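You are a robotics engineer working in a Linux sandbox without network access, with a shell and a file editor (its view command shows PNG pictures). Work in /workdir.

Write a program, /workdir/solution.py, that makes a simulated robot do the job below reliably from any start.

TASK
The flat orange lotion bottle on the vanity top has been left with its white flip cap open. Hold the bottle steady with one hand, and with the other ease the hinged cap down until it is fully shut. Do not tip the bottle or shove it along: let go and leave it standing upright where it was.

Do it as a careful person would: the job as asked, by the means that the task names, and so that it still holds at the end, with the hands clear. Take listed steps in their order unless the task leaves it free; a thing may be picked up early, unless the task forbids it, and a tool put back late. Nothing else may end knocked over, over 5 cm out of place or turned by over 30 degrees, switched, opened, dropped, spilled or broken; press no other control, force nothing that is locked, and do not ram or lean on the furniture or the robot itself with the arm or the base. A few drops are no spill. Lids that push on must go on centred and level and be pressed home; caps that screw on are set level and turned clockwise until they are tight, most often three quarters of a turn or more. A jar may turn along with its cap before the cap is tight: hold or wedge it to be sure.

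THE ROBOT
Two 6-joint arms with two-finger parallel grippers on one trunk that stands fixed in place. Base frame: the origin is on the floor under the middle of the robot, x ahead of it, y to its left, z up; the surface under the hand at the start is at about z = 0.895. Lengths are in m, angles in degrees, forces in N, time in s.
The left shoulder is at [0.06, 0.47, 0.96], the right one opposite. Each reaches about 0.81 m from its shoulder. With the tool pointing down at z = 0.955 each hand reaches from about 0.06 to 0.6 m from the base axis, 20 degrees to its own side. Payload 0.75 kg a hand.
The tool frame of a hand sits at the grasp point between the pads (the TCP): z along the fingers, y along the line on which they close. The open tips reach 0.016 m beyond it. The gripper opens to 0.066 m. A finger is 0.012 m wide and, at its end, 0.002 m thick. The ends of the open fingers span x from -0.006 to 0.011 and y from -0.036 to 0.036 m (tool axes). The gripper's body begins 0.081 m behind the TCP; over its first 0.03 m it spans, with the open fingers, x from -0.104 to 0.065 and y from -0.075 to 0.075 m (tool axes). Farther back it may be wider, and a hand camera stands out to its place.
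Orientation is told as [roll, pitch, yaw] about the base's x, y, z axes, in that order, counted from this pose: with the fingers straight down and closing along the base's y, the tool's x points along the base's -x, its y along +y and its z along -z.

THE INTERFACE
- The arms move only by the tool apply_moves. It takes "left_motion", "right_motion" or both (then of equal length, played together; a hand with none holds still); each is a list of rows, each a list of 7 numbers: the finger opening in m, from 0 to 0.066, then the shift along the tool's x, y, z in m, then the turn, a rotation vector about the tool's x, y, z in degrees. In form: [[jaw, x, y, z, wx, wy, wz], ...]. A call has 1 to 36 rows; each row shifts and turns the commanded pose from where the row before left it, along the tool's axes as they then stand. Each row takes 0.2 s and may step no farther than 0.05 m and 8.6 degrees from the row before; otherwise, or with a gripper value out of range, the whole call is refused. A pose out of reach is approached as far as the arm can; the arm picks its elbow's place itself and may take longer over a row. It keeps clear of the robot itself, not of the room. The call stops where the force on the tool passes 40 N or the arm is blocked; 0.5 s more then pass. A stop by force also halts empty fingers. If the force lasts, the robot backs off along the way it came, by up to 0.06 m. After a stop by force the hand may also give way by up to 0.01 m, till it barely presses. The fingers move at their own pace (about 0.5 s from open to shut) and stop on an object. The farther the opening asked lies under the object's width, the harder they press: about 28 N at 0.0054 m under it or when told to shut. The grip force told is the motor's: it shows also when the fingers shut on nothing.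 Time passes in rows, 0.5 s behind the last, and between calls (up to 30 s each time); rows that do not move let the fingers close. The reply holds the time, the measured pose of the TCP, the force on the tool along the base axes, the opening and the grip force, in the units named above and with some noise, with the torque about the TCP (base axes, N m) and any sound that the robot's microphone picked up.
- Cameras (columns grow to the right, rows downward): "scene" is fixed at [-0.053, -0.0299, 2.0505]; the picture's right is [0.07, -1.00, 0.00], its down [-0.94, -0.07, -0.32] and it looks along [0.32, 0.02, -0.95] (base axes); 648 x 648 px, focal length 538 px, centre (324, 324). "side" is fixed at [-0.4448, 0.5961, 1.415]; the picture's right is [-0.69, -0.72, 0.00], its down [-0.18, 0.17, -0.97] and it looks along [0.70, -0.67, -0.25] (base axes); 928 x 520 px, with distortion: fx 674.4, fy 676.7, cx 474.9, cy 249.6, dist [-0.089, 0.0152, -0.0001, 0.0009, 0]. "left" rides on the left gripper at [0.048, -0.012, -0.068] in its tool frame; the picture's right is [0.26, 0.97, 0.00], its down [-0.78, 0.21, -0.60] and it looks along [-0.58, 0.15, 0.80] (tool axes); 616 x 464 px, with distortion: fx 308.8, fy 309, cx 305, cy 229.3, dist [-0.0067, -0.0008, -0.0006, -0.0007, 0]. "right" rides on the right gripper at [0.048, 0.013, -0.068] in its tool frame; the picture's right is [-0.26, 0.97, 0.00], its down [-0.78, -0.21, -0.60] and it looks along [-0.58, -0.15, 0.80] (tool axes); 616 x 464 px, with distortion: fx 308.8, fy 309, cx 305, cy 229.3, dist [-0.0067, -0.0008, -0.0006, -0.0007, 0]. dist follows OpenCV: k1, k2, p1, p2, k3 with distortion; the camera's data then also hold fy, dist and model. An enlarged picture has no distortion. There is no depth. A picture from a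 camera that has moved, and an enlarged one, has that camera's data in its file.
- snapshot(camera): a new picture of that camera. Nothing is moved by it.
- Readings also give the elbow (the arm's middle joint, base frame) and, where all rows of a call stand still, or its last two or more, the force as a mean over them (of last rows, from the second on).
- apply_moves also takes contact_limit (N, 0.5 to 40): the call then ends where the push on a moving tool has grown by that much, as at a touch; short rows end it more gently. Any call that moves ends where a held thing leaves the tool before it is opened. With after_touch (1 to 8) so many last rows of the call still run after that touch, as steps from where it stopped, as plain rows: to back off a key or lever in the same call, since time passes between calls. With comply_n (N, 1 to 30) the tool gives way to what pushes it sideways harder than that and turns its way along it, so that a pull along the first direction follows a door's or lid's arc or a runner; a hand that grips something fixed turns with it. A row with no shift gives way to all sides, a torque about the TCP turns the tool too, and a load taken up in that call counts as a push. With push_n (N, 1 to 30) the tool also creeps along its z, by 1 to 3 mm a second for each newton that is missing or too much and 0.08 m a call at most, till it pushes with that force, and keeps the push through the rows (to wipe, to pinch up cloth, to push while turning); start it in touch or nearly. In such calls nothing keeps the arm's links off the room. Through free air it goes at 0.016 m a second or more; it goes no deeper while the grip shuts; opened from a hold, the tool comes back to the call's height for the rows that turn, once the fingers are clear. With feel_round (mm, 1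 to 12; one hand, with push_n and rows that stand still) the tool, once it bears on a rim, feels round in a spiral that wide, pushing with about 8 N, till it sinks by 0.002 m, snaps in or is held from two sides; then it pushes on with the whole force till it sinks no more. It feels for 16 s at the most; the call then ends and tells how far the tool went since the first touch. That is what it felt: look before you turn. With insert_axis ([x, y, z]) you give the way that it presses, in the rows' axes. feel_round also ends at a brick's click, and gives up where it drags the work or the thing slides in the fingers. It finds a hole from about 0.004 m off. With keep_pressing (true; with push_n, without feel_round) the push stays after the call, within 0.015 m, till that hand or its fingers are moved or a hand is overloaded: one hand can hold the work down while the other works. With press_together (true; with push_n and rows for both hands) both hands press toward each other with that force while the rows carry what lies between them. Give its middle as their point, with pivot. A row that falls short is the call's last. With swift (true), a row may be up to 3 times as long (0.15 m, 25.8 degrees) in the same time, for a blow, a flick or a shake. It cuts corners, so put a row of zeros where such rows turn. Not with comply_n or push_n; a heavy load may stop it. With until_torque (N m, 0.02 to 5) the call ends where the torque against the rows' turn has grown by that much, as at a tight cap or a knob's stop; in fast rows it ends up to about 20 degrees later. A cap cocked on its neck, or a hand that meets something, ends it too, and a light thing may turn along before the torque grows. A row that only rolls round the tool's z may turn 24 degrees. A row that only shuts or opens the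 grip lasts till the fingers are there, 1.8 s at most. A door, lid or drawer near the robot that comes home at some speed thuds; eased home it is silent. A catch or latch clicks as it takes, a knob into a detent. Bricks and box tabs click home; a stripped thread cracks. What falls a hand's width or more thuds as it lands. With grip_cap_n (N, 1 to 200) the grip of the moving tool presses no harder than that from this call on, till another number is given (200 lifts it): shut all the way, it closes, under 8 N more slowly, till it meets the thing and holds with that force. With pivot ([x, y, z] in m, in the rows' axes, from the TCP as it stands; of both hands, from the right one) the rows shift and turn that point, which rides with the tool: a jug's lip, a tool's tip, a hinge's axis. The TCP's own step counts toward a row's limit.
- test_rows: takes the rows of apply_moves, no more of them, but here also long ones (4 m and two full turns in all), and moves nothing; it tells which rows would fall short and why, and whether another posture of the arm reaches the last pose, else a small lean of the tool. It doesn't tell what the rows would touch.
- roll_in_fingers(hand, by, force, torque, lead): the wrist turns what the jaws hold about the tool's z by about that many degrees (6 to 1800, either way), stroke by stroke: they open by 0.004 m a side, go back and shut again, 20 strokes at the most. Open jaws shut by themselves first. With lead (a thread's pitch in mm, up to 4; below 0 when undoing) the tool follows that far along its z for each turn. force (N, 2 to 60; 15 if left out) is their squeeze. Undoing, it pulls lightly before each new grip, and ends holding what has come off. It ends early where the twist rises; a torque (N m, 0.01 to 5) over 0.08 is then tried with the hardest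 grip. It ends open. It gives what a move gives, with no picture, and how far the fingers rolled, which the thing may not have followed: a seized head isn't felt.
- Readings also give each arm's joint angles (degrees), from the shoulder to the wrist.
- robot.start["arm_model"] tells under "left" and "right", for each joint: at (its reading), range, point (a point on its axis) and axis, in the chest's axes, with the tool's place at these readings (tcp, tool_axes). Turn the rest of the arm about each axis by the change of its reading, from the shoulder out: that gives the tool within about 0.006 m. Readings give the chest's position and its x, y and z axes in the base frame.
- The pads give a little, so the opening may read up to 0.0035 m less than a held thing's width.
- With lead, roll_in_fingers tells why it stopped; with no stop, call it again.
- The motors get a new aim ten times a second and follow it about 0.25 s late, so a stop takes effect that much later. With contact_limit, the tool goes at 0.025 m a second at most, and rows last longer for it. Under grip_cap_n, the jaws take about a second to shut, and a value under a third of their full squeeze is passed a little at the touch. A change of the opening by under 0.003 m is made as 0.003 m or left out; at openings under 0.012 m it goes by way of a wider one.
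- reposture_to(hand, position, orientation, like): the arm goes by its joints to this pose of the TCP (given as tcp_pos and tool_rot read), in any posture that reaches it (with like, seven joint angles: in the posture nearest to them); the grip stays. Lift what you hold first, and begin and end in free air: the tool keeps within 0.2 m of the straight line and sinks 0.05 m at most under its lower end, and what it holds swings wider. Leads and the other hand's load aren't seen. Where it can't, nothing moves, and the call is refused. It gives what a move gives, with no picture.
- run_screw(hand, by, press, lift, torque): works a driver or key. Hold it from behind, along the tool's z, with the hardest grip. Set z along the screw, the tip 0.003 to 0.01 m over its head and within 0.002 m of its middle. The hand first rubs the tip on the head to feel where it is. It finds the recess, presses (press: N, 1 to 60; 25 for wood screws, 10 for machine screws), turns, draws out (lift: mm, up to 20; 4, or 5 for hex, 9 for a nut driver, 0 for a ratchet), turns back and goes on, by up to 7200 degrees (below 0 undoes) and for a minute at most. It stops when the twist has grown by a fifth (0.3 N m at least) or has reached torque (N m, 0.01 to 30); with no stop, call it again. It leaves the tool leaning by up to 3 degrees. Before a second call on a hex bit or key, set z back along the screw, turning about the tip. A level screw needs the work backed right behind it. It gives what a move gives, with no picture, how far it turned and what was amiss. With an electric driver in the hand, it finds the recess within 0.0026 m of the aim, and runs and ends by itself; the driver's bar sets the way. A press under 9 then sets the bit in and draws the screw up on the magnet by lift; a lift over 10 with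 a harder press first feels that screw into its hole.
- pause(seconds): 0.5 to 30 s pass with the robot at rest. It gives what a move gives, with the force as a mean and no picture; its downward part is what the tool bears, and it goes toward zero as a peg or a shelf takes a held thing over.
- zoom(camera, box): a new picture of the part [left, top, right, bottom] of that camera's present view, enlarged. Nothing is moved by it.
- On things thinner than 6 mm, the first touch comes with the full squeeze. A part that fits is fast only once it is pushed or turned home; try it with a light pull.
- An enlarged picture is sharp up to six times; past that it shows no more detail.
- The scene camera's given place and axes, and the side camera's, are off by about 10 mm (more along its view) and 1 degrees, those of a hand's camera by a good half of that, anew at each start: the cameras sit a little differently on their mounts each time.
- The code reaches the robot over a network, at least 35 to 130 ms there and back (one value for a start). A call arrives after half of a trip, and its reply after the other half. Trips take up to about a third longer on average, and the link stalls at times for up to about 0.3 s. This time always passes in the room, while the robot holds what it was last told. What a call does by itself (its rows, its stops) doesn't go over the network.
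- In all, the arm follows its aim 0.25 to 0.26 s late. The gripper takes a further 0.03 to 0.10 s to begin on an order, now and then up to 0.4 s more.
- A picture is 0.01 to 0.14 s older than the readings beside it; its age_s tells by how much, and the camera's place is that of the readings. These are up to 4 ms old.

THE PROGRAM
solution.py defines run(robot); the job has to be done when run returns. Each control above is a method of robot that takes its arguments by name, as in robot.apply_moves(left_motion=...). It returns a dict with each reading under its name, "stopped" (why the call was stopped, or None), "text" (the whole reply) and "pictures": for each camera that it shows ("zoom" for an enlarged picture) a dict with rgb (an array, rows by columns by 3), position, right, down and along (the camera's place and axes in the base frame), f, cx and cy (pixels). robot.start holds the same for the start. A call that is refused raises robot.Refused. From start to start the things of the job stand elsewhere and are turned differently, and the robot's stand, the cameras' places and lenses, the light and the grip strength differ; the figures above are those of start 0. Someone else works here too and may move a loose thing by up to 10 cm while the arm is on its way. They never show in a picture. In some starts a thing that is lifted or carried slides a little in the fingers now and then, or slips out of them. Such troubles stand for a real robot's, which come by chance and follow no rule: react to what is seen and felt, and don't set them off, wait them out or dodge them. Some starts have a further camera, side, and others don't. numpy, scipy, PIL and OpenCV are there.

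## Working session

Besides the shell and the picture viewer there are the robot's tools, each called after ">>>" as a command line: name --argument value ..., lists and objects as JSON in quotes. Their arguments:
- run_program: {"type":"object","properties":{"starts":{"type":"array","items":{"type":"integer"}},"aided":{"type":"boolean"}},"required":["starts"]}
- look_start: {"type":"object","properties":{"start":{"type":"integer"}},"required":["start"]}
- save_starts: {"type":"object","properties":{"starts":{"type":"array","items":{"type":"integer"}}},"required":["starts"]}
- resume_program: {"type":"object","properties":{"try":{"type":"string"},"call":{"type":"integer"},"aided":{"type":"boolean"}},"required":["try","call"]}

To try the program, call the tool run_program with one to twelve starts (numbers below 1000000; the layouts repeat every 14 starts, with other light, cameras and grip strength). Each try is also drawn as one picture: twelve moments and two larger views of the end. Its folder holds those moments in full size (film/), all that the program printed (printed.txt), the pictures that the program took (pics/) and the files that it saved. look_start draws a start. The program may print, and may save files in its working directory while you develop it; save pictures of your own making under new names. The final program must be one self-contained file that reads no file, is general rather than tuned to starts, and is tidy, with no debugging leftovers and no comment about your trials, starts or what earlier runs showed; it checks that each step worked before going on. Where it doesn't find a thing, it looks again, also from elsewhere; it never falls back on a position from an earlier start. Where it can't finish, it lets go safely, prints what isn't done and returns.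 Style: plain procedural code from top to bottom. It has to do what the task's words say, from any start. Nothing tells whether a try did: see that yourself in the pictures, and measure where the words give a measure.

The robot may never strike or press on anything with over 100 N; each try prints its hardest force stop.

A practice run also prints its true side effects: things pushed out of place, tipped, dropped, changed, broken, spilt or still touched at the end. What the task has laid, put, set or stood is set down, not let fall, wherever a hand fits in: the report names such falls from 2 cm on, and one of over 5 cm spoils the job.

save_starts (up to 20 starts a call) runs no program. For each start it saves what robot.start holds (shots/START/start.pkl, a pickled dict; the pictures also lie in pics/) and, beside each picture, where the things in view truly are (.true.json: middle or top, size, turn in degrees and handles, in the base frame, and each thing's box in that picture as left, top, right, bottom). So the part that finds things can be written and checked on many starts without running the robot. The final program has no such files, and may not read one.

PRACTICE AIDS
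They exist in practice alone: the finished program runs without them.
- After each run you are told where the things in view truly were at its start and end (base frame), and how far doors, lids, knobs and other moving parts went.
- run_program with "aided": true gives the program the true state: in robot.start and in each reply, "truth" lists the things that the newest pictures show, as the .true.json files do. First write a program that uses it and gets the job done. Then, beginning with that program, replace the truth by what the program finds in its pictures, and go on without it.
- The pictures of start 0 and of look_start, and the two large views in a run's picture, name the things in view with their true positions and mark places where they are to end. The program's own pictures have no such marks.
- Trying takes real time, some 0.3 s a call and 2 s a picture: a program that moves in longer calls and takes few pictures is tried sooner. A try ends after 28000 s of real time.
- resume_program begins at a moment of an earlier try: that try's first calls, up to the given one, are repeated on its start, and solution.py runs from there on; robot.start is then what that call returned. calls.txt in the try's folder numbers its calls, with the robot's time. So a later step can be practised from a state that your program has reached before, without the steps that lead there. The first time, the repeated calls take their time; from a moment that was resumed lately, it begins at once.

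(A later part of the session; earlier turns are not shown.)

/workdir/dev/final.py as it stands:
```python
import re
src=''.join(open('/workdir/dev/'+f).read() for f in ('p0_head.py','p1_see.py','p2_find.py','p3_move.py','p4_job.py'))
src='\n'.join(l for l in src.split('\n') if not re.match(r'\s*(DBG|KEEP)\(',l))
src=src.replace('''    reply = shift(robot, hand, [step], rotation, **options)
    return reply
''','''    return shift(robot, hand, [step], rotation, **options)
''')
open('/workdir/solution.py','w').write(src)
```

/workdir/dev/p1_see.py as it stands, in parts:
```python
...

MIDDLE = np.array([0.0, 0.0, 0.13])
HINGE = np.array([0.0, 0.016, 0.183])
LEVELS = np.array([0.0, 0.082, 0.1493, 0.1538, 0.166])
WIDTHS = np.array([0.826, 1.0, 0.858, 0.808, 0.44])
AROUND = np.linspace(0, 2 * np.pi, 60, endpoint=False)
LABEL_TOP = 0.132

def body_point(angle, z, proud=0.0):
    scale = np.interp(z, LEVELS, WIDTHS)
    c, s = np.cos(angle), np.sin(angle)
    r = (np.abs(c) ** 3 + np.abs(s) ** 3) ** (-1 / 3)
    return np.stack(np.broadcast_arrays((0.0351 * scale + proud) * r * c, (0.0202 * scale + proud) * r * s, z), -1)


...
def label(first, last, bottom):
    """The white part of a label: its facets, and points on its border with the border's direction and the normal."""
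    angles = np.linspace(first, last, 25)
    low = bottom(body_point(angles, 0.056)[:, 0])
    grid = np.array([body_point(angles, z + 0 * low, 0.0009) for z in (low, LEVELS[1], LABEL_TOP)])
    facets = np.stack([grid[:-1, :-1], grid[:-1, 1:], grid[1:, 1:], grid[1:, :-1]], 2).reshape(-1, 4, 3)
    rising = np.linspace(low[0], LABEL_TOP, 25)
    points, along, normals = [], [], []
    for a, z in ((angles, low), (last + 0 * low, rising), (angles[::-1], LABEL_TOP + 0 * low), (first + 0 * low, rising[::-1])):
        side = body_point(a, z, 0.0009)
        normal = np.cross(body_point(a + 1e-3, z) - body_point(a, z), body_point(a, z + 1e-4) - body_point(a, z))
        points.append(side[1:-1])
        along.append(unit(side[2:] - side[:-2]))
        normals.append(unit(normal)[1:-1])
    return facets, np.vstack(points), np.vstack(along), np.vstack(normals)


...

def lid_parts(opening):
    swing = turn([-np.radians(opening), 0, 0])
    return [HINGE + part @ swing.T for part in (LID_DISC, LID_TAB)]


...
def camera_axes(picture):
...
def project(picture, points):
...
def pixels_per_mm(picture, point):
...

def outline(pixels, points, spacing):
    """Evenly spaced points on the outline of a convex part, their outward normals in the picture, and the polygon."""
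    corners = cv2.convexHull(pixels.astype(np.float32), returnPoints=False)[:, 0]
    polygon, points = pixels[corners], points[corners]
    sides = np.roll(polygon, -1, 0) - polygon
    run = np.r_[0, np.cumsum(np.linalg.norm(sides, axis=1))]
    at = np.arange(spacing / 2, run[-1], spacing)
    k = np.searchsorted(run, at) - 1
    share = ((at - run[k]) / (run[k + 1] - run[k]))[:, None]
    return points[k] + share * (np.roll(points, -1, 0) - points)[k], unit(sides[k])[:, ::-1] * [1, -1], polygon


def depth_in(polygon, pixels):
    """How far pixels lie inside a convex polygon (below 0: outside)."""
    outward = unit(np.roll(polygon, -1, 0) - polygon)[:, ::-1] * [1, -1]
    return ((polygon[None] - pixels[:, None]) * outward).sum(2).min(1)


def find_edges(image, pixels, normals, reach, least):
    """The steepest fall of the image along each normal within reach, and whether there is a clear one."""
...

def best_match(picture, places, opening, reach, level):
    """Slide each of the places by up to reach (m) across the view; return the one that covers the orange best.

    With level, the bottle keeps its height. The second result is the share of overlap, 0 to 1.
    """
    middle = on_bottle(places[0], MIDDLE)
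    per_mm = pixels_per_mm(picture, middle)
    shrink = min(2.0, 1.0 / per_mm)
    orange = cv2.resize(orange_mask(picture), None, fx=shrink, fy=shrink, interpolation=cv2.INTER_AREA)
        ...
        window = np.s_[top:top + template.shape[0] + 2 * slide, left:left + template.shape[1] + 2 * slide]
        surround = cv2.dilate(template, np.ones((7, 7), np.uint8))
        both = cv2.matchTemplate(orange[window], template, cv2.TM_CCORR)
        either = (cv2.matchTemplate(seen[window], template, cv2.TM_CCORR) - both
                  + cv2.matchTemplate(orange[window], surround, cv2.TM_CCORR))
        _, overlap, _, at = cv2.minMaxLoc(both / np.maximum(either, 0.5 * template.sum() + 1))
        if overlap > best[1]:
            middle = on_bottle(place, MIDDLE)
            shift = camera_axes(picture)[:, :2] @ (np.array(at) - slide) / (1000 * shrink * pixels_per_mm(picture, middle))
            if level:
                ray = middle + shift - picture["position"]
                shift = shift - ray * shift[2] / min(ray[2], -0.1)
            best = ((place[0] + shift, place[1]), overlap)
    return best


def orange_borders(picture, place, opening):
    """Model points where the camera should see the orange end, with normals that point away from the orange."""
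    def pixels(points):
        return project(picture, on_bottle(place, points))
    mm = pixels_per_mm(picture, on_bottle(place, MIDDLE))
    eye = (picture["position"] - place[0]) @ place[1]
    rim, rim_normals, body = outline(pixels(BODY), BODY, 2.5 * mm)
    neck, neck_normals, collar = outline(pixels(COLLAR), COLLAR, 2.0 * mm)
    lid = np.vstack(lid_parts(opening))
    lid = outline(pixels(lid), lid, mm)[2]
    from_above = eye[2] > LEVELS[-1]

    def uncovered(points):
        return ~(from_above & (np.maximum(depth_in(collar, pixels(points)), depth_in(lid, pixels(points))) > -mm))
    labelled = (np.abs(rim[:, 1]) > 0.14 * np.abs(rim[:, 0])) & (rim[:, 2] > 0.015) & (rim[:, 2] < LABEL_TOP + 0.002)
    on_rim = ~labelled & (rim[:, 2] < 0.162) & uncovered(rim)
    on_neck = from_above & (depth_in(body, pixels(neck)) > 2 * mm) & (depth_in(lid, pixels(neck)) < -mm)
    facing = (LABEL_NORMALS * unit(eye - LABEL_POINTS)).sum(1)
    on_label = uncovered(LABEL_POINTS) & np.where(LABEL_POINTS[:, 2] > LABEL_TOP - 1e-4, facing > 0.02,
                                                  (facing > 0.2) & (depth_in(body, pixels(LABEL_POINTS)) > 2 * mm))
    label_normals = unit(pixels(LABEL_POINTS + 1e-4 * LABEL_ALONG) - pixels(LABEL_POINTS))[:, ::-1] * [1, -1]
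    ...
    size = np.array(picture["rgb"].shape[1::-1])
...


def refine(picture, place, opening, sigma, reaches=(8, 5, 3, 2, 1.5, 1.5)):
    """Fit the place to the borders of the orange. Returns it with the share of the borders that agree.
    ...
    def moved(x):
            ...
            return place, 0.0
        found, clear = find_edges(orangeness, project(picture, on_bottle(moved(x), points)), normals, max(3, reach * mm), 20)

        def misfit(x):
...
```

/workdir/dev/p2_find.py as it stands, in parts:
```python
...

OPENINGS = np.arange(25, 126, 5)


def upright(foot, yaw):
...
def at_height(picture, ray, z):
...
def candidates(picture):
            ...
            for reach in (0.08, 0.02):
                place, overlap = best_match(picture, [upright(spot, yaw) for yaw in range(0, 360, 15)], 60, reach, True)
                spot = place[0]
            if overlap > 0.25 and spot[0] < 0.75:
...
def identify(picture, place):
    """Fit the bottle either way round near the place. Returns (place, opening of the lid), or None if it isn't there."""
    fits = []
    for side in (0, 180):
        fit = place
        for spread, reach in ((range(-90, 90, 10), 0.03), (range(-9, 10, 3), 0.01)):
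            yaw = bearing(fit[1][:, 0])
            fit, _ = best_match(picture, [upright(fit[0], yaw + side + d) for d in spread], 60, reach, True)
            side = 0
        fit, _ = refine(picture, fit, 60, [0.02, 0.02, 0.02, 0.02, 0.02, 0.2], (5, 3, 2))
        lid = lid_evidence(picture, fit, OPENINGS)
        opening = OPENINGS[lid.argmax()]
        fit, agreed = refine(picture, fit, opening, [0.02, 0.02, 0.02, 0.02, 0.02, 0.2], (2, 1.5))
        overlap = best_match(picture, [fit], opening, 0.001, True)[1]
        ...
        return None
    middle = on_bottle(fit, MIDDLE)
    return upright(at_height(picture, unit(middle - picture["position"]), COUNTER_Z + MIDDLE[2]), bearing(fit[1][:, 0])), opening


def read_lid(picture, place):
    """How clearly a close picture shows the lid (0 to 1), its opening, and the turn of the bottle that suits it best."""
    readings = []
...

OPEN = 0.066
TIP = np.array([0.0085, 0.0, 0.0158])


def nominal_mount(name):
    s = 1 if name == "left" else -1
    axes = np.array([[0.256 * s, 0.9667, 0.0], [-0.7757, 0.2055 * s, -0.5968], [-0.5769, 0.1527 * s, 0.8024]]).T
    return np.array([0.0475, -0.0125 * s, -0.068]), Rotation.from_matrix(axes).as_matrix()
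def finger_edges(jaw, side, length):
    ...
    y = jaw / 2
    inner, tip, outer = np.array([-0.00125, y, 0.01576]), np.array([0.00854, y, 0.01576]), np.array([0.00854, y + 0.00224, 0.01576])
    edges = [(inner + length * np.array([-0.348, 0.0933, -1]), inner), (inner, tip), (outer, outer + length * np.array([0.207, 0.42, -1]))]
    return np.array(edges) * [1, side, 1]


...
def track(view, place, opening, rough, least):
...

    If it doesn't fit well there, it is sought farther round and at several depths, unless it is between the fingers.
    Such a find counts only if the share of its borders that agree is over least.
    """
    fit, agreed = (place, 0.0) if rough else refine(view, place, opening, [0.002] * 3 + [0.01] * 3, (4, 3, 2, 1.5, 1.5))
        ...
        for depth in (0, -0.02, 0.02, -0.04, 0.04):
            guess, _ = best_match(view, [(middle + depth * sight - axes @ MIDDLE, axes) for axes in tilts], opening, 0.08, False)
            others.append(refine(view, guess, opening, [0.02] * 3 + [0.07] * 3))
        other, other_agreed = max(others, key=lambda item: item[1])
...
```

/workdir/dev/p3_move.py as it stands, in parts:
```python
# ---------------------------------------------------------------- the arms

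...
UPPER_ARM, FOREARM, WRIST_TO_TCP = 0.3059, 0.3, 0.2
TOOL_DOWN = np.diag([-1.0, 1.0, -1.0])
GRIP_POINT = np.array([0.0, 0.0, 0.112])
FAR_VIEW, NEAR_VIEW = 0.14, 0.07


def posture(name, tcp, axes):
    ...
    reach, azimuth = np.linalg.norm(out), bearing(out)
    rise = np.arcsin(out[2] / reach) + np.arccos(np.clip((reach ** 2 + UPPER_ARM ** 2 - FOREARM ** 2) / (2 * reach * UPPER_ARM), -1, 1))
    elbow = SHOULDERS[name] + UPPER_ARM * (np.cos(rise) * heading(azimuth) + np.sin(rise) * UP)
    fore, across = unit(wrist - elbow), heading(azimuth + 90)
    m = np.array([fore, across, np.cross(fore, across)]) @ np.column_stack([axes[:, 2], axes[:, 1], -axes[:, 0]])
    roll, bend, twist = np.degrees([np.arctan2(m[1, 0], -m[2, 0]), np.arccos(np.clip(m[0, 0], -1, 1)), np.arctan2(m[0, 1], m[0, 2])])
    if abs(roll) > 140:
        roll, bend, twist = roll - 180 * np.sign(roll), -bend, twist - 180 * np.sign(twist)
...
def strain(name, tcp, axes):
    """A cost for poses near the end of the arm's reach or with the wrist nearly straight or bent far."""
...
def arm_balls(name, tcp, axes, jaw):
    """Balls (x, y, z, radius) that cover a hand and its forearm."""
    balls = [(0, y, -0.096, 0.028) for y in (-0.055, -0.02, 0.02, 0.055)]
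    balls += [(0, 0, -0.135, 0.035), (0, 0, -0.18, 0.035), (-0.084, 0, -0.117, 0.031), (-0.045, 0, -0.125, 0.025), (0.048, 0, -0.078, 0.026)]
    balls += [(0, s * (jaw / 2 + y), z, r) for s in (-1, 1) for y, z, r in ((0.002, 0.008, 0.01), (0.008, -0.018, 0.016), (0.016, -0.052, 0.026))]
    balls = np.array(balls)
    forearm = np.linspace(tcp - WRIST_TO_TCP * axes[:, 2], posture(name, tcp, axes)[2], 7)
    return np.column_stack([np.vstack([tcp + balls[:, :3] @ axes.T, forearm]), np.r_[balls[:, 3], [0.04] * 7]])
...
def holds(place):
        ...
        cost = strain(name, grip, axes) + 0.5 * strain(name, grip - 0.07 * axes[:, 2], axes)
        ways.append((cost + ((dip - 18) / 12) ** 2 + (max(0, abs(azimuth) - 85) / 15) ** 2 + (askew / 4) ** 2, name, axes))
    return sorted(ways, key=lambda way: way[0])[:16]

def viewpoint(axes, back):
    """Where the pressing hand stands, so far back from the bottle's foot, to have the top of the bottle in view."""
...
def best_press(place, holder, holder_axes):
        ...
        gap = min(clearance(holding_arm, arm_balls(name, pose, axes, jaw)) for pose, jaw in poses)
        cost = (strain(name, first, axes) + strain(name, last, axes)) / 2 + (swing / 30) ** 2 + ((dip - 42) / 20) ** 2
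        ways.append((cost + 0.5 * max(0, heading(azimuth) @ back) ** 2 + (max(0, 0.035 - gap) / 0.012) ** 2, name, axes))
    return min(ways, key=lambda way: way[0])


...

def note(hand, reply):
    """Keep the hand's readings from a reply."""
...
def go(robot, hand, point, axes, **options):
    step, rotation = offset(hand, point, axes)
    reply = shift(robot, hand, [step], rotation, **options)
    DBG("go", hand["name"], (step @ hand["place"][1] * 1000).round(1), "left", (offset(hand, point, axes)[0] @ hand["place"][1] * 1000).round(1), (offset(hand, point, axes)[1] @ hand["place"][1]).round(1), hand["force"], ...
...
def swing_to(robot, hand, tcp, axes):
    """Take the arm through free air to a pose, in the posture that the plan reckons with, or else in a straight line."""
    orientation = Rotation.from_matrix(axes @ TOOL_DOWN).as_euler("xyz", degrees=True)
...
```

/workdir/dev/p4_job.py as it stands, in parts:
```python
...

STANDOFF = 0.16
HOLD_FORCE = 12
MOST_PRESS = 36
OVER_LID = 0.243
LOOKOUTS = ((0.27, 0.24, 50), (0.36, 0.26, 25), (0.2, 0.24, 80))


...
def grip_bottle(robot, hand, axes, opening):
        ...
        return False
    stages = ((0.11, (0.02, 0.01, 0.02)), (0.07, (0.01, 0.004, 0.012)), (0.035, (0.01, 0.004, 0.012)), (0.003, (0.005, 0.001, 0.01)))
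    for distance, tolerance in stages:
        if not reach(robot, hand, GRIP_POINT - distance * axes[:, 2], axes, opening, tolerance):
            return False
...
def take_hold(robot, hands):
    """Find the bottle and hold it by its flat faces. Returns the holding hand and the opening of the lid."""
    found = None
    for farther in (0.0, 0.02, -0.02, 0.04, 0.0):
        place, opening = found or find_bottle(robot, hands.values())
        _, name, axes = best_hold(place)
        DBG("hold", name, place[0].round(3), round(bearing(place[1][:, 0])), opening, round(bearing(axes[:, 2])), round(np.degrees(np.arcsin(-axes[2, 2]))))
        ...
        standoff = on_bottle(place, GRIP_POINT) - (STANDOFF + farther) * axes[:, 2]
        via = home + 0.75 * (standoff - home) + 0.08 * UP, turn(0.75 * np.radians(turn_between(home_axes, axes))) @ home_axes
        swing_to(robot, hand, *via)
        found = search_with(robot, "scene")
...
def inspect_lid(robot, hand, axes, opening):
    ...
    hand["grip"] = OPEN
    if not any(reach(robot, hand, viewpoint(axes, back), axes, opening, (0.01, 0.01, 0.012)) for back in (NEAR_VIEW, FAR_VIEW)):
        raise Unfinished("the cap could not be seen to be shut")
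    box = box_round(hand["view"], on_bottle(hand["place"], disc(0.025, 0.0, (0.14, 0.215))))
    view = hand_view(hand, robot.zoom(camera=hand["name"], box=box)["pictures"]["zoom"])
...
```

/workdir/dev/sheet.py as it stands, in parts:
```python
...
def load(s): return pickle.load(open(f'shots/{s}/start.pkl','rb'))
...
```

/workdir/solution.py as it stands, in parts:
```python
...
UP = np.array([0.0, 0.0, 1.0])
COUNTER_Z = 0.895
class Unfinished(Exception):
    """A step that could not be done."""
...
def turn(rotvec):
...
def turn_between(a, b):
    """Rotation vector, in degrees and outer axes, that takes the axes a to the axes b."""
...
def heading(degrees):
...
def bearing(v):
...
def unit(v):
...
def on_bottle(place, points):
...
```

```bash
cd /workdir/dev && python3 - <<'EOF'
def edit(f, pairs):
    s=open(f).read()
    for a,b in pairs:
        assert s.count(a)==1,(f,a,s.count(a))
        s=s.replace(a,b)
    open(f,'w').write(s)
edit('p1_see.py',[
('''MIDDLE = np.array([0.0, 0.0, 0.13])
HINGE = np.array([0.0, 0.016, 0.183])
LEVELS = np.array([0.0, 0.082, 0.1493, 0.1538, 0.166])
WIDTHS = np.array([0.826, 1.0, 0.858, 0.808, 0.44])
''','''MIDDLE = np.array([0.0, 0.0, 0.13])  # the middle of the part that the cameras see best
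HINGE = np.array([0.0, 0.016, 0.183])
LEVELS = np.array([0.0, 0.082, 0.1493, 0.1538, 0.166])  # heights along the body ...
WIDTHS = np.array([0.826, 1.0, 0.858, 0.808, 0.44])  # ... and its width there, as a share of the greatest
'''),
('''def body_point(angle, z, proud=0.0):
''','''def body_point(angle, z, proud=0.0):
    """A point on the body's rounded, flat cross-section, or so far proud of it."""
'''),
('''    for a, z in ((angles, low), (last + 0 * low, rising), (angles[::-1], LABEL_TOP + 0 * low), (first + 0 * low, rising[::-1])):
''','''    for a, z in ((angles, low), (last + 0 * low, rising), (angles[::-1], LABEL_TOP), (first + 0 * low, rising[::-1])):
'''),
('''            shift = camera_axes(picture)[:, :2] @ (np.array(at) - slide) / (1000 * shrink * pixels_per_mm(picture, middle))
''','''            per_metre = 1000 * shrink * pixels_per_mm(picture, middle)
            shift = camera_axes(picture)[:, :2] @ (np.array(at) - slide) / per_metre
'''),
('''        found, clear = find_edges(orangeness, project(picture, on_bottle(moved(x), points)), normals, max(3, reach * mm), 20)
''','''        expected = project(picture, on_bottle(moved(x), points))
        found, clear = find_edges(orangeness, expected, normals, max(3, reach * mm), 20)
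'''),
('''def lid_parts(opening):
''','''def lid_parts(opening):
    """The lid's disc and its thumb tab, with the lid open by so many degrees."""
'''),
])
edit('p2_find.py',[
('''    middle = on_bottle(fit, MIDDLE)
    return upright(at_height(picture, unit(middle - picture["position"]), COUNTER_Z + MIDDLE[2]), bearing(fit[1][:, 0])), opening
''','''    sight = unit(on_bottle(fit, MIDDLE) - picture["position"])
    return upright(at_height(picture, sight, COUNTER_Z + MIDDLE[2]), bearing(fit[1][:, 0])), opening
'''),
('''    """How clearly a close picture shows the lid (0 to 1), its opening, and the turn of the bottle that suits it best."""''',
 '''    """How clearly a close picture shows the lid (0 to 1), its opening, and the bottle's turn that suits it best."""'''),
('''                place, overlap = best_match(picture, [upright(spot, yaw) for yaw in range(0, 360, 15)], 60, reach, True)
''','''                all_round = [upright(spot, yaw) for yaw in range(0, 360, 15)]
                place, overlap = best_match(picture, all_round, HALF_OPEN, reach, True)
'''),
('''OPENINGS = np.arange(25, 126, 5)
''','''OPENINGS = np.arange(25, 126, 5)  # of a lid that stands open, in degrees
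HALF_OPEN = 60  # stands in for the opening until it has been measured
'''),
('''for d in spread], 60, reach, True)''','''for d in spread], HALF_OPEN, reach, True)'''),
('''refine(picture, fit, 60, [0.02, 0.02, 0.02, 0.02, 0.02, 0.2], (5, 3, 2))''','''refine(picture, fit, HALF_OPEN, sigma, (5, 3, 2))'''),
('''refine(picture, fit, opening, [0.02, 0.02, 0.02, 0.02, 0.02, 0.2], (2, 1.5))''','''refine(picture, fit, opening, sigma, (2, 1.5))'''),
('''    fits = []
    for side in (0, 180):
        fit = place
        for spread, reach in ((range(-90, 90, 10), 0.03), (range(-9, 10, 3), 0.01)):
            yaw = bearing(fit[1][:, 0])
            fit, _ = best_match(picture, [upright(fit[0], yaw + side + d) for d in spread], HALF_OPEN, reach, True)
            side = 0
''','''    sigma = [0.02, 0.02, 0.02, 0.02, 0.02, 0.2]
    fits = []
    for side in (0, 180):
        fit = place
        for spread, reach in ((range(side - 90, side + 90, 10), 0.03), (range(-9, 10, 3), 0.01)):
            yaw = bearing(fit[1][:, 0])
            fit, _ = best_match(picture, [upright(fit[0], yaw + d) for d in spread], HALF_OPEN, reach, True)
'''),
('''    """Fit the bottle either way round near the place. Returns (place, opening of the lid), or None if it isn't there."""''',
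 '''    """Fit the bottle either way round near the place. Returns (place, opening of the lid), or None."""'''),
('''    inner, tip, outer = np.array([-0.00125, y, 0.01576]), np.array([0.00854, y, 0.01576]), np.array([0.00854, y + 0.00224, 0.01576])
    edges = [(inner + length * np.array([-0.348, 0.0933, -1]), inner), (inner, tip), (outer, outer + length * np.array([0.207, 0.42, -1]))]
    return np.array(edges) * [1, side, 1]
''','''    inner, tip, outer = np.array([[-0.00125, y, 0.01576], [0.00854, y, 0.01576], [0.00854, y + 0.00224, 0.01576]])
    inner_root, outer_root = [inner, outer] + length * np.array([[-0.348, 0.0933, -1], [0.207, 0.42, -1]])
    return np.array([(inner_root, inner), (inner, tip), (outer, outer_root)]) * [1, side, 1]
'''),
('''OPEN = 0.066
TIP = np.array([0.0085, 0.0, 0.0158])


def nominal_mount(name):
''','''OPEN = 0.066
TIP = np.array([0.0085, 0.0, 0.0158])  # the corner of the shut fingers that touches the lid, in tool axes


def nominal_mount(name):
    """The position and the axes that a hand's camera is said to have, in tool axes."""
'''),
('''            guess, _ = best_match(view, [(middle + depth * sight - axes @ MIDDLE, axes) for axes in tilts], opening, 0.08, False)
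''','''            guesses = [(middle + depth * sight - axes @ MIDDLE, axes) for axes in tilts]
            guess, _ = best_match(view, guesses, opening, 0.08, False)
'''),
('''    If it doesn't fit well there, it is sought farther round and at several depths, unless it is between the fingers.
    Such a find counts only if the share of its borders that agree is over least.
''','''    If that place is rough or fits badly, the bottle is sought farther round and at several depths, unless it is
    between the fingers. Such a find counts only if the share of its borders that agree is over least.
'''),
])
edit('p3_move.py',[
('''    rise = np.arcsin(out[2] / reach) + np.arccos(np.clip((reach ** 2 + UPPER_ARM ** 2 - FOREARM ** 2) / (2 * reach * UPPER_ARM), -1, 1))
''','''    cosine = (reach ** 2 + UPPER_ARM ** 2 - FOREARM ** 2) / (2 * reach * UPPER_ARM)
    rise = np.arcsin(out[2] / reach) + np.arccos(np.clip(cosine, -1, 1))
'''),
('''    roll, bend, twist = np.degrees([np.arctan2(m[1, 0], -m[2, 0]), np.arccos(np.clip(m[0, 0], -1, 1)), np.arctan2(m[0, 1], m[0, 2])])
''','''    roll, twist = np.degrees([np.arctan2(m[1, 0], -m[2, 0]), np.arctan2(m[0, 1], m[0, 2])])
    bend = np.degrees(np.arccos(np.clip(m[0, 0], -1, 1)))
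'''),
('''    balls = [(0, y, -0.096, 0.028) for y in (-0.055, -0.02, 0.02, 0.055)]
    balls += [(0, 0, -0.135, 0.035), (0, 0, -0.18, 0.035), (-0.084, 0, -0.117, 0.031), (-0.045, 0, -0.125, 0.025), (0.048, 0, -0.078, 0.026)]
    balls += [(0, s * (jaw / 2 + y), z, r) for s in (-1, 1) for y, z, r in ((0.002, 0.008, 0.01), (0.008, -0.018, 0.016), (0.016, -0.052, 0.026))]
    balls = np.array(balls)
''','''    rail = [(0, y, -0.096, 0.028) for y in (-0.055, -0.02, 0.02, 0.055)]
    body = [(0, 0, -0.135, 0.035), (0, 0, -0.18, 0.035), (-0.084, 0, -0.117, 0.031), (-0.045, 0, -0.125, 0.025)]
    camera = [(0.048, 0, -0.078, 0.026)]
    finger = ((0.002, 0.008, 0.01), (0.008, -0.018, 0.016), (0.016, -0.052, 0.026))
    balls = np.array(rail + body + camera + [(0, s * (jaw / 2 + y), z, r) for s in (-1, 1) for y, z, r in finger])
'''),
('''        ways.append((cost + ((dip - 18) / 12) ** 2 + (max(0, abs(azimuth) - 85) / 15) ** 2 + (askew / 4) ** 2, name, axes))
''','''        cost += ((dip - 18) / 12) ** 2 + (max(0, abs(azimuth) - 85) / 15) ** 2 + (askew / 4) ** 2
        ways.append((cost, name, axes))
'''),
('''        cost = (strain(name, first, axes) + strain(name, last, axes)) / 2 + (swing / 30) ** 2 + ((dip - 42) / 20) ** 2
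        ways.append((cost + 0.5 * max(0, heading(azimuth) @ back) ** 2 + (max(0, 0.035 - gap) / 0.012) ** 2, name, axes))
''','''        cost = (strain(name, first, axes) + strain(name, last, axes)) / 2 + (swing / 30) ** 2 + ((dip - 42) / 20) ** 2
        cost += 0.5 * max(0, heading(azimuth) @ back) ** 2 + (max(0, 0.035 - gap) / 0.012) ** 2
        ways.append((cost, name, axes))
'''),
('''    """Take the arm through free air to a pose, in the posture that the plan reckons with, or else in a straight line."""''',
 '''    """Take the arm through free air to a pose, in the planned posture, or else in a straight line."""'''),
('''GRIP_POINT = np.array([0.0, 0.0, 0.112])
FAR_VIEW, NEAR_VIEW = 0.14, 0.07
''','''GRIP_POINT = np.array([0.0, 0.0, 0.112])  # in the bottle's frame
FAR_VIEW, NEAR_VIEW = 0.14, 0.07  # how far from the bottle the pressing hand stands to look at it
'''),
('''def note(hand, reply):''','''# ---------------------------------------------------------------- moving a hand

def note(hand, reply):'''),
('''# ---------------------------------------------------------------- the arms''','''# ---------------------------------------------------------------- choosing the arms' poses'''),
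])
edit('p4_job.py',[
('''STANDOFF = 0.16
HOLD_FORCE = 12
MOST_PRESS = 36
OVER_LID = 0.243
LOOKOUTS = ((0.27, 0.24, 50), (0.36, 0.26, 25), (0.2, 0.24, 80))
''','''STANDOFF = 0.16  # how far from the bottle a hand is well clear of it
HOLD_FORCE = 12
MOST_PRESS = 36  # as read, with the joints' friction in it
OVER_LID = 0.243  # a height above the bottle's foot that the lid cannot reach
LOOKOUTS = ((0.27, 0.24, 50), (0.36, 0.26, 25), (0.2, 0.24, 80))  # a hand's x, |y| and inward heading, to search from
'''),
('''    stages = ((0.11, (0.02, 0.01, 0.02)), (0.07, (0.01, 0.004, 0.012)), (0.035, (0.01, 0.004, 0.012)), (0.003, (0.005, 0.001, 0.01)))
    for distance, tolerance in stages:
''','''    for distance, tolerance in ((0.11, (0.02, 0.01, 0.02)), (0.07, (0.01, 0.004, 0.012)),
                                (0.035, (0.01, 0.004, 0.012)), (0.003, (0.005, 0.001, 0.01))):
'''),
('''        via = home + 0.75 * (standoff - home) + 0.08 * UP, turn(0.75 * np.radians(turn_between(home_axes, axes))) @ home_axes
''','''        via = (home + 0.75 * (standoff - home) + 0.08 * UP,
               turn(0.75 * np.radians(turn_between(home_axes, axes))) @ home_axes)
'''),
('''    """Find the bottle and hold it by its flat faces. Returns the holding hand and the opening of the lid."""
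''','''    """Find the bottle and hold it by its flat faces. Returns the holding hand and the opening of the lid.

    If the bottle turns out to have been moved, or is lost from sight, the hand goes back and the hold is planned anew.
    """
'''),
('''    if not any(reach(robot, hand, viewpoint(axes, back), axes, opening, (0.01, 0.01, 0.012)) for back in (NEAR_VIEW, FAR_VIEW)):
        raise Unfinished("the cap could not be seen to be shut")
''','''    for back in (NEAR_VIEW, FAR_VIEW):
        if reach(robot, hand, viewpoint(axes, back), axes, opening, (0.01, 0.01, 0.012)):
            break
    else:
        raise Unfinished("the cap could not be seen to be shut")
'''),
])
EOF
cat > chk.py <<'EOF'
import ast,builtins,symtable
src=open('/workdir/solution.py').read(); tree=ast.parse(src)
loads={n.id for n in ast.walk(tree) if isinstance(n,ast.Name) and isinstance(n.ctx,ast.Load)}
top=symtable.symtable(src,'s','exec'); glob={s.get_name() for s in top.get_symbols() if s.is_assigned() or s.is_imported() or s.is_namespace()}
print('unused globals',glob-loads)
def walk(t):
    for s in t.get_symbols():
        if s.is_global() and s.get_name() not in glob and not hasattr(builtins,s.get_name()): print('undefined',t.get_name(),s.get_name())
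    for c in t.get_children(): walk(c)
walk(top)
for f in ast.walk(tree):
    if isinstance(f,ast.FunctionDef):
        st={n.id for n in ast.walk(f) if isinstance(n,ast.Name) and isinstance(n.ctx,ast.Store)}|{a.arg for a in f.args.args}
        ld={n.id for n in ast.walk(f) if isinstance(n,ast.Name) and isinstance(n.ctx,ast.Load)}
        if st-ld-{'_'}: print('unused in',f.name,st-ld-{'_'})
        if st&glob: print('shadows in',f.name,st&glob)
EOF
python3 final.py; python3 chk.py; awk 'length>120{print FNR": "$0}' ../solution.py
```

```text
unused globals set()
shadows in pointing {'y', 'z'}
shadows in body_point {'z'}
shadows in disc {'y', 'z'}
shadows in label {'z'}
shadows in project {'x', 'y'}
shadows in outline {'run'}
shadows in find_edges {'reach'}
shadows in robust_step {'x'}
shadows in best_match {'reach', 'shift'}
shadows in refine {'x', 'reach'}
shadows in at_height {'z'}
shadows in candidates {'reach'}
shadows in identify {'reach'}
shadows in finger_edges {'y'}
shadows in calibrate {'x', 'reach'}
shadows in posture {'reach'}
shadows in strain {'reach'}
shadows in arm_balls {'y', 'z'}
shadows in find_bottle {'x', 'y'}
shadows in moved {'x'}
shadows in pixels {'x'}
shadows in normals {'x'}
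shadows in misfit {'x'}
shadows in misfit {'x'}
```

```bash
cd /workdir/dev && python3 - <<'EOF'
import re
s=open('p4_job.py').read(); s=re.sub(r'\breach\(robot','steer_to(robot',s); open('p4_job.py','w').write(s)
s=open('p1_see.py').read()
a=s.index('def outline('); b=s.index('def depth_in(')
s=s[:a]+re.sub(r'\brun\b','length',s[a:b])+s[b:]
a=s.index('def best_match('); b=s.index('def orange_borders(')
s=s[:a]+re.sub(r'\bshift\b','step',s[a:b])+s[b:]
open('p1_see.py','w').write(s)
EOF
python3 final.py; python3 chk.py | grep -v "{'[xyz]'"; awk 'length>120{print FNR": "$0}' ../solution.py; sed -n '/^# -* finding the bottle/,/^# -* the hands/p' ../solution.py; sed -n '/^# -* moving a hand/,$p' ../solution.py
```

```text
unused globals {'run'}
# ---------------------------------------------------------------- finding the bottle

OPENINGS = np.arange(25, 126, 5)  # of a lid that stands open, in degrees
HALF_OPEN = 60  # stands in for the opening until it has been measured


def upright(foot, yaw):
    return np.array([foot[0], foot[1], COUNTER_Z]), turn(np.radians(yaw) * UP)


def at_height(picture, ray, z):
    return picture["position"] + ray * (z - picture["position"][2]) / min(ray[2], -1e-3)


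def candidates(picture):
    """Rough places of the orange things in the picture that could be the bottle, likeliest first."""
    orange = orange_mask(picture)
    count, blobs, _, centres = cv2.connectedComponentsWithStats(cv2.dilate(orange, np.ones((9, 9))).astype(np.uint8))
    areas = np.bincount(blobs.ravel(), orange.ravel(), count)
    found = []
    for k in 1 + np.argsort(-areas[1:])[:12]:
        ray = camera_axes(picture) @ np.r_[(centres[k] - [picture["cx"], picture["cy"]]) / picture["f"], 1]
        spot = at_height(picture, ray, COUNTER_Z + 0.11)
        if 0.05 < spot[0] < 0.85 and abs(spot[1]) < 0.5 and areas[k] > 120 * pixels_per_mm(picture, spot) ** 2:
            for reach in (0.08, 0.02):
                all_round = [upright(spot, yaw) for yaw in range(0, 360, 15)]
                place, overlap = best_match(picture, all_round, HALF_OPEN, reach, True)
                spot = place[0]
            if overlap > 0.25 and spot[0] < 0.75:
                found.append((overlap, place))
    return [place for _, place in sorted(found, key=lambda item: -item[0])]


def identify(picture, place):
    """Fit the bottle either way round near the place. Returns (place, opening of the lid), or None."""
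    sigma = [0.02, 0.02, 0.02, 0.02, 0.02, 0.2]
    fits = []
    for side in (0, 180):
        fit = place
        for spread, reach in ((range(side - 90, side + 90, 10), 0.03), (range(-9, 10, 3), 0.01)):
            yaw = bearing(fit[1][:, 0])
            fit, _ = best_match(picture, [upright(fit[0], yaw + d) for d in spread], HALF_OPEN, reach, True)
        fit, _ = refine(picture, fit, HALF_OPEN, sigma, (5, 3, 2))
        lid = lid_evidence(picture, fit, OPENINGS)
        opening = OPENINGS[lid.argmax()]
        fit, agreed = refine(picture, fit, opening, sigma, (2, 1.5))
        overlap = best_match(picture, [fit], opening, 0.001, True)[1]
        fits.append((agreed + overlap + lid.max(), agreed, overlap, fit, opening))
    _, agreed, overlap, fit, opening = max(fits, key=lambda item: item[0])
    if agreed < 0.6 or overlap < 0.45:
        return None
    sight = unit(on_bottle(fit, MIDDLE) - picture["position"])
    return upright(at_height(picture, sight, COUNTER_Z + MIDDLE[2]), bearing(fit[1][:, 0])), opening


def read_lid(picture, place):
    """How clearly a close picture shows the lid (0 to 1), its opening, and the bottle's turn that suits it best."""
    readings = []
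    for spin in (0, -6, 6, -12, 12, 168, 174, 180, 186, 192):
        openings = OPENINGS if spin else np.r_[0:14:2, 15:126:5]
        evidence = lid_evidence(picture, (place[0], place[1] @ turn(np.radians(spin) * UP)), openings)
        readings.append((evidence.max() - (0.05 if spin else 0), openings[evidence.argmax()], spin))
    clarity, opening, spin = max(readings)
    return clarity, opening, turn(np.radians(spin) * UP)


def box_round(picture, points):
    """A square part of the picture round the points, enlarged no more than stays sharp."""
    height, width = picture["rgb"].shape[:2]
    pixels = project(picture, points)
    half = np.clip(0.6 * np.ptp(pixels, axis=0).max(), height / 12, height / 2)
    centre = np.clip((pixels.min(0) + pixels.max(0)) / 2, half, [width - half, height - half])
    return [int(v) for v in np.r_[centre - half, centre + half]]


def search_with(robot, camera):
    """Look for the bottle with one camera. Returns (place, opening of the lid), or None."""
    picture = robot.snapshot(camera=camera)["pictures"][camera]
    for place in candidates(picture)[:3]:
        box = box_round(picture, on_bottle(place, np.vstack([BODY, disc(0.035, 0.0, (0.2, 0.22))])))
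        found = identify(robot.zoom(camera=camera, box=box)["pictures"]["zoom"], place)
        if found:
            return found
    return None


# ---------------------------------------------------------------- the hands' cameras
# ---------------------------------------------------------------- moving a hand

def note(hand, reply):
    """Keep the hand's readings from a reply."""
    name = hand["name"]
    hand["tcp"] = np.array(reply[name + "_tcp_pos"], float)
    hand["axes"] = Rotation.from_euler("xyz", reply[name + "_tool_rot"], degrees=True).as_matrix() @ TOOL_DOWN
    hand["jaw"] = max(0.0, reply[name + "_grip_width"])
    hand["force"] = np.array(reply[name + "_wrist_force"], float)
    hand["clicked"] |= "click" in str(reply.get("heard"))
    return reply


def shift(robot, hand, steps, rotation=(0, 0, 0), speed=0.1, rest=0, **options):
    """Move the hand by each of the steps in turn, and by a rotation vector in degrees, all in base axes."""
    legs = [(np.asarray(step, float), max(1, int(np.ceil(np.linalg.norm(step) / (0.2 * speed))))) for step in steps]
    stretch = max(1, int(np.ceil(np.linalg.norm(rotation) / (4 * sum(n for _, n in legs)))))
    parts = [step / (n * stretch) for step, n in legs for _ in range(n * stretch)]
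    spin, axes, rows = np.asarray(rotation, float) / len(parts), hand["axes"], []
    for part in parts:
        rows.append([hand["grip"], *(part @ axes), *(spin @ axes)])
        axes = turn(np.radians(spin)) @ axes
    rows = np.array(rows + [[hand["grip"], 0, 0, 0, 0, 0, 0]] * rest).tolist()
    for first in range(0, len(rows), 36):
        reply = note(hand, robot.apply_moves(**{hand["name"] + "_motion": rows[first:first + 36]}, **options))
        if reply["stopped"]:
            break
    return reply


def offset(hand, point, axes):
    """The shift and the turn that take the hand to a pose given in the bottle's frame."""
    return on_bottle(hand["place"], point) - hand["tcp"], turn_between(hand["axes"], hand["place"][1] @ axes)


def go(robot, hand, point, axes, **options):
    step, rotation = offset(hand, point, axes)
    return shift(robot, hand, [step], rotation, **options)


def swing_to(robot, hand, tcp, axes):
    """Take the arm through free air to a pose, in the planned posture, or else in a straight line."""
    orientation = Rotation.from_matrix(axes @ TOOL_DOWN).as_euler("xyz", degrees=True)
    try:
        note(hand, robot.reposture_to(hand=hand["name"], position=tcp.tolist(), orientation=orientation.tolist(),
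                                      like=posture(hand["name"], tcp, axes)[0].tolist()))
    except robot.Refused:
        shift(robot, hand, [tcp - hand["tcp"]], turn_between(hand["axes"], axes))


def set_jaw(robot, hand, grip, **options):
    hand["grip"] = grip
    return shift(robot, hand, [np.zeros(3)], **options)


def look(robot, hand, opening, rough=False):
    """Update the bottle's place as this hand sees it. False if the bottle isn't seen."""
    picture = robot.snapshot(camera=hand["name"])["pictures"][hand["name"]]
    if hand["mount"] is None:
        hand["mount"] = calibrate(hand["name"], picture, hand["jaw"])
    hand["view"] = hand_view(hand, picture)
    partly_hidden = hand["role"] == "press"
    place = track(hand["view"], hand["place"], opening, rough, 0.5 if partly_hidden else 0.72)
    hand["place"] = place or hand["place"]
    return place is not None


# ---------------------------------------------------------------- the job

STANDOFF = 0.16  # how far from the bottle a hand is well clear of it
HOLD_FORCE = 12
MOST_PRESS = 36  # as read, with the joints' friction in it
OVER_LID = 0.243  # a height above the bottle's foot that the lid cannot reach
LOOKOUTS = ((0.27, 0.24, 50), (0.36, 0.26, 25), (0.2, 0.24, 80))  # a hand's x, |y| and inward heading, to search from


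def new_hand(robot, name):
    hand = {"name": name, "grip": OPEN, "role": None, "place": None, "clicked": False}
    note(hand, robot.start)
    hand["home"] = hand["tcp"], hand["axes"]
    hand["mount"] = calibrate(name, robot.start["pictures"][name], hand["jaw"])
    return hand


def find_bottle(robot, hands):
    """The bottle's place and the opening of its lid, from the fixed cameras or else from the hands' cameras."""
    for camera in ("scene", "side"):
        found = camera in robot.start["pictures"] and search_with(robot, camera)
        if found:
            return found
    for hand in hands:
        side = np.sign(SHOULDERS[hand["name"]][1])
        for x, y, inward in LOOKOUTS:
            swing_to(robot, hand, np.array([x, side * y, COUNTER_Z + 0.31]), pointing(-side * inward, 62))
            found = search_with(robot, "scene") or search_with(robot, hand["name"])
            if found:
                break
        swing_to(robot, hand, *hand["home"])
        if found:
            return found
    raise Unfinished("the bottle was not found, so the cap is still open")


def has_moved(before, now):
    """Whether two places of the bottle differ by more than the cameras and the arm may be off."""
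    shifted = np.linalg.norm(on_bottle(now, MIDDLE) - on_bottle(before, MIDDLE)) > 0.025
    return shifted or abs(now[1][:, 0] @ before[1][:, 0]) < np.cos(np.radians(20))


def steer_to(robot, hand, point, axes, opening, tolerance):
    """Go and look in turns until the hand is at the pose. False if it is stopped or the bottle has moved away."""
    step, rotation = offset(hand, point, axes)
    for attempt in range(8):
        before = hand["place"]
        stopped = shift(robot, hand, [step], rotation, speed=0.06, rest=1)["stopped"]
        if stopped or not look(robot, hand, opening) or has_moved(before, hand["place"]):
            return False
        step, rotation = offset(hand, point, axes)
        miss = step @ hand["place"][1]
        too_far = np.abs(miss) > np.array(tolerance) * (1 + attempt / 4)
        if not too_far.any() and np.linalg.norm(rotation) < 4:
            return True
        step, rotation = hand["place"][1] @ (miss * too_far), rotation * (np.linalg.norm(rotation) > 2)
    return False


def grip_bottle(robot, hand, axes, opening):
    """From the standoff, bring the fingers round the bottle and close them gently. True if it is held."""
    if not look(robot, hand, opening, rough=True):
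        return False
    for distance, tolerance in ((0.11, (0.02, 0.01, 0.02)), (0.07, (0.01, 0.004, 0.012)),
                                (0.035, (0.01, 0.004, 0.012)), (0.003, (0.005, 0.001, 0.01))):
        if not steer_to(robot, hand, GRIP_POINT - distance * axes[:, 2], axes, opening, tolerance):
            return False
    set_jaw(robot, hand, 0.05)
    set_jaw(robot, hand, 0.0, grip_cap_n=HOLD_FORCE, rest=3)
    return 0.033 < hand["jaw"] < 0.048


def draw_back(robot, hand):
    """Open the fingers and take them straight back to the standoff."""
    set_jaw(robot, hand, OPEN, rest=2)
    start, way = hand["tcp"], -hand["axes"][:, 2]
    distance = STANDOFF - (start - on_bottle(hand["place"], GRIP_POINT)) @ way
    for share in (0.2, 0.4, 1.0):
        shift(robot, hand, [start + share * max(0.0, distance) * way - hand["tcp"]], speed=0.06)


def take_hold(robot, hands):
    """Find the bottle and hold it by its flat faces. Returns the holding hand and the opening of the lid.

    If the bottle turns out to have been moved, or is lost from sight, the hand goes back and the hold is planned anew.
    """
    found = None
    for farther in (0.0, 0.02, -0.02, 0.04, 0.0):
        place, opening = found or find_bottle(robot, hands.values())
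        _, name, axes = best_hold(place)
        hand = hands[name]
        home, home_axes = hand["home"]
        standoff = on_bottle(place, GRIP_POINT) - (STANDOFF + farther) * axes[:, 2]
        via = (home + 0.75 * (standoff - home) + 0.08 * UP,
               turn(0.75 * np.radians(turn_between(home_axes, axes))) @ home_axes)
        swing_to(robot, hand, *via)
        found = search_with(robot, "scene")
        if not (found and has_moved(place, found[0])):
            swing_to(robot, hand, standoff, axes)
            hand.update(role="hold", place=place)
            if grip_bottle(robot, hand, place[1].T @ axes, opening):
                return hand, opening
            draw_back(robot, hand)
            hand["role"] = found = None
            swing_to(robot, hand, *via)
        swing_to(robot, hand, home, home_axes)
    raise Unfinished("the bottle could not be taken hold of, so the cap is still open")


def face_lid(robot, hand, holder, opening):
    """Bring the free hand to where it sees the held bottle. Returns its tool axes in the bottle's frame."""
    place = upright(on_bottle(holder["place"], GRIP_POINT), bearing(holder["place"][1][:, 0]))
    axes = best_press(place, holder["name"], holder["axes"])[2]
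    for back, rise in ((0.0, 0.0), (0.03, -0.015), (0.03, 0.025)):
        swing_to(robot, hand, place[0] + viewpoint(axes, FAR_VIEW + back) + rise * UP, axes)
        hand.update(role="press", place=place)
        if look(robot, hand, opening, rough=True):
            return place[1].T @ axes
    raise Unfinished("the free hand does not see the bottle, so the cap is still open")


def inspect_lid(robot, hand, axes, opening):
    """Measure the lid's opening from close by; the expected one stands if the lid can't be made out.

    The lid also tells which way the bottle faces, so the tool axes in the bottle's frame are returned with it.
    """
    hand["grip"] = OPEN
    for back in (NEAR_VIEW, FAR_VIEW):
        if steer_to(robot, hand, viewpoint(axes, back), axes, opening, (0.01, 0.01, 0.012)):
            break
    else:
        raise Unfinished("the cap could not be seen to be shut")
    box = box_round(hand["view"], on_bottle(hand["place"], disc(0.025, 0.0, (0.14, 0.215))))
    view = hand_view(hand, robot.zoom(camera=hand["name"], box=box)["pictures"]["zoom"])
    place, _ = refine(view, hand["place"], opening, [0.002] * 3 + [0.01] * 3, (2, 1.5))
    clarity, measured, spin = read_lid(view, place)
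    if clarity < 0.5:
        return opening, axes
    hand["place"] = hand["place"][0], hand["place"][1] @ spin
    return measured, spin.T @ axes


def on_lid(opening, radius, gap=0.0):
    """A point at the back of the lid, so far from the hinge and off its surface by the gap."""
    return HINGE + turn([-np.radians(opening), 0, 0]) @ [0, -radius, 0.006 + gap]


def fingertips(hand):
    """Where the shut fingers end, in the bottle's frame."""
    return (hand["tcp"] + hand["axes"] @ TIP - hand["place"][0]) @ hand["place"][1]


def lead(robot, hand, axes, path, speed, tolerance):
    """Take the fingertips from point to point, going on only when they are near. False if they don't get there."""
    for point in np.array(path) - axes @ TIP:
        for _ in range(3):
            stopped = go(robot, hand, point, axes, speed=speed)["stopped"]
            miss = np.linalg.norm(offset(hand, point, axes)[0])
            if stopped or miss < tolerance:
                break
        if stopped or miss > 0.02:
            return False
    return True


def cross_over(robot, hand, axes, spot):
    """Take the fingertips up and then across, higher than the lid reaches, to above the spot."""
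    return lead(robot, hand, axes, [np.r_[point[:2], OVER_LID] for point in (fingertips(hand), spot)], 0.05, 0.01)


def fold_lid(robot, hand, axes, opening):
    """Come down behind the lid with shut fingers and lead it along its arc as far as the catch."""
    behind, touch, count = on_lid(opening, 0.024, 0.018), on_lid(opening, 0.024), 2 + opening // 9
    down = np.linspace(np.r_[behind[:2], OVER_LID], behind, 6)[1:]
    toward = np.linspace(behind, touch, 5)[1:-1]
    arc = [on_lid(*stage) for stage in zip(np.linspace(opening, 5, count), np.linspace(0.024, 0.026, count))]
    hand["grip"] = 0.0
    return cross_over(robot, hand, axes, behind) and lead(robot, hand, axes, [*down, *toward, *arc], 0.025, 0.006)


def press_lid(robot, hand):
    """Press straight down, a little harder with each step, until the catch clicks; then ease off again."""
    up = hand["place"][1][:, 2]
    spot, travel = hand["tcp"], np.zeros(3)
    for _ in range(40):
        sunk = (spot - hand["tcp"]) @ up
        if hand["clicked"] or hand["force"] @ up > MOST_PRESS or sunk > 0.02:
            break
        step = 0.6 * (spot - sunk * up - hand["tcp"]) - 0.003 * up
        travel += step
        if shift(robot, hand, [step], speed=0.015)["stopped"]:
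            return
    shift(robot, hand, [-travel], speed=0.03)


def shut_lid(robot, hand, holder, opening):
    """Fold the lid down and press it home, until it has clicked and is seen to be down.

    Without a click, the lid is pressed at least twice and has to be seen lying quite flat.
    """
    axes = face_lid(robot, hand, holder, opening)
    opening, axes = inspect_lid(robot, hand, axes, opening)
    for attempt in range(4):
        hand["clicked"] = False
        if fold_lid(robot, hand, axes, opening):
            press_lid(robot, hand)
        cross_over(robot, hand, axes, viewpoint(axes, NEAR_VIEW) + axes @ TIP)
        opening, axes = inspect_lid(robot, hand, axes, 0 if hand["clicked"] else opening)
        if (hand["clicked"] and opening <= 12) or (attempt > 0 and opening <= 2):
            return
    raise Unfinished("the cap is not fully shut")


def clear_away(robot, hands):
    """Take the pressing hand away from the cap, then let go of the bottle and draw back."""
    busy = {hand["role"]: hand for hand in hands.values()}
    if "press" in busy:
        hand = busy["press"]
        axes = hand["place"][1].T @ hand["axes"]
        if np.linalg.norm(fingertips(hand)[:2]) < 0.04:
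            cross_over(robot, hand, axes, viewpoint(axes, NEAR_VIEW))
        go(robot, hand, viewpoint(axes, STANDOFF), axes, speed=0.08)
    if "hold" in busy:
        draw_back(robot, busy["hold"])


def run(robot):
    hands = {name: new_hand(robot, name) for name in SHOULDERS}
    try:
        holder, opening = take_hold(robot, hands)
        stood = holder["place"]
        shut_lid(robot, hands["left" if holder["name"] == "right" else "right"], holder, opening)
    except (Unfinished, robot.Refused) as trouble:
        print("Not done:", trouble)
        clear_away(robot, hands)
        return
    clear_away(robot, hands)
    if look(robot, holder, 0) and not has_moved(stood, holder["place"]):
        print("Done: the cap is shut and the bottle stands where it was.")
    else:
        print("Not done: the cap is shut, but the bottle is not seen standing where it was.")
```

```bash
cd /workdir/dev && python3 - <<'EOF'
def edit(f, pairs):
    s=open(f).read()
    for a,b in pairs:
        assert s.count(a)==1,(f,a,s.count(a))
        s=s.replace(a,b)
    open(f,'w').write(s)
s=open('p3_move.py').read()
a=s.index('def shift('); b=s.index('    rows = np.array(rows +')
s=s[:a]+'''def shift(robot, hand, step, rotation=(0, 0, 0), speed=0.1, rest=0, **options):
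    """Move the hand by a step and a rotation vector in degrees, both in base axes; then rest for so many rows."""
    count = max(1, int(np.ceil(np.linalg.norm(step) / (0.2 * speed))), int(np.ceil(np.linalg.norm(rotation) / 4)))
    step, spin = np.divide(step, count), np.divide(rotation, count)
    axes, rows = hand["axes"], []
    for _ in range(count):
        rows.append([hand["grip"], *(step @ axes), *(spin @ axes)])
        axes = turn(np.radians(spin)) @ axes
'''+s[b:]
open('p3_move.py','w').write(s)
edit('p3_move.py',[
('shift(robot, hand, [step], rotation, **options)','shift(robot, hand, step, rotation, **options)'),
('''        shift(robot, hand, [tcp - hand["tcp"]], turn_between(hand["axes"], axes))
''','''        shift(robot, hand, tcp - hand["tcp"], turn_between(hand["axes"], axes))
    if np.linalg.norm(tcp - hand["tcp"]) > 0.07:
        raise Unfinished("an arm did not get to its place, so the cap is still open")
'''),
('shift(robot, hand, [np.zeros(3)], **options)','shift(robot, hand, np.zeros(3), **options)'),
])
edit('p4_job.py',[
('shift(robot, hand, [step], rotation, speed=0.06, rest=1)','shift(robot, hand, step, rotation, speed=0.06, rest=1)'),
('shift(robot, hand, [start + share * max(0.0, distance) * way - hand["tcp"]], speed=0.06)','shift(robot, hand, start + share * max(0.0, distance) * way - hand["tcp"], speed=0.06)'),
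('shift(robot, hand, [step], speed=0.015)','shift(robot, hand, step, speed=0.015)'),
('shift(robot, hand, [-travel], speed=0.03)','shift(robot, hand, -travel, speed=0.03)'),
])
EOF
python3 final.py; sed -i 's/    reply = shift(robot, hand, \[step\], rotation, \*\*options)/    reply = shift(robot, hand, step, rotation, **options)/; s/    return shift(robot, hand, \[step\], rotation, \*\*options)/    return shift(robot, hand, step, rotation, **options)/' final.py; python3 final.py; python3 chk.py | grep -v "{'[xyz]'"; grep -n "shift(robot" ../solution.py; awk 'length>120{print FNR": "$0}' ../solution.py
python3 - <<'EOF'
import pickle,glob,numpy as np
m=[]
for f in glob.glob('/workdir/runs/01*/calls.pkl'):
    for n,k,r in pickle.load(open(f,'rb')):
        if n=='reposture_to': m.append(np.linalg.norm(np.array(k['position'])-r[k['hand']+'_tcp_pos']))
print(len(m),np.percentile(m,[50,90,100]).round(4))
EOF
```

```text
unused globals {'run'}
611:def shift(robot, hand, step, rotation=(0, 0, 0), speed=0.1, rest=0, **options):
634:    return shift(robot, hand, step, rotation, **options)
644:        shift(robot, hand, tcp - hand["tcp"], turn_between(hand["axes"], axes))
651:    return shift(robot, hand, np.zeros(3), **options)
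713:        stopped = shift(robot, hand, step, rotation, speed=0.06, rest=1)["stopped"]
744:        shift(robot, hand, start + share * max(0.0, distance) * way - hand["tcp"], speed=0.06)
856:        if shift(robot, hand, step, speed=0.015)["stopped"]:
858:    shift(robot, hand, -travel, speed=0.03)
123 [0.0027 0.0127 0.018 ]
```

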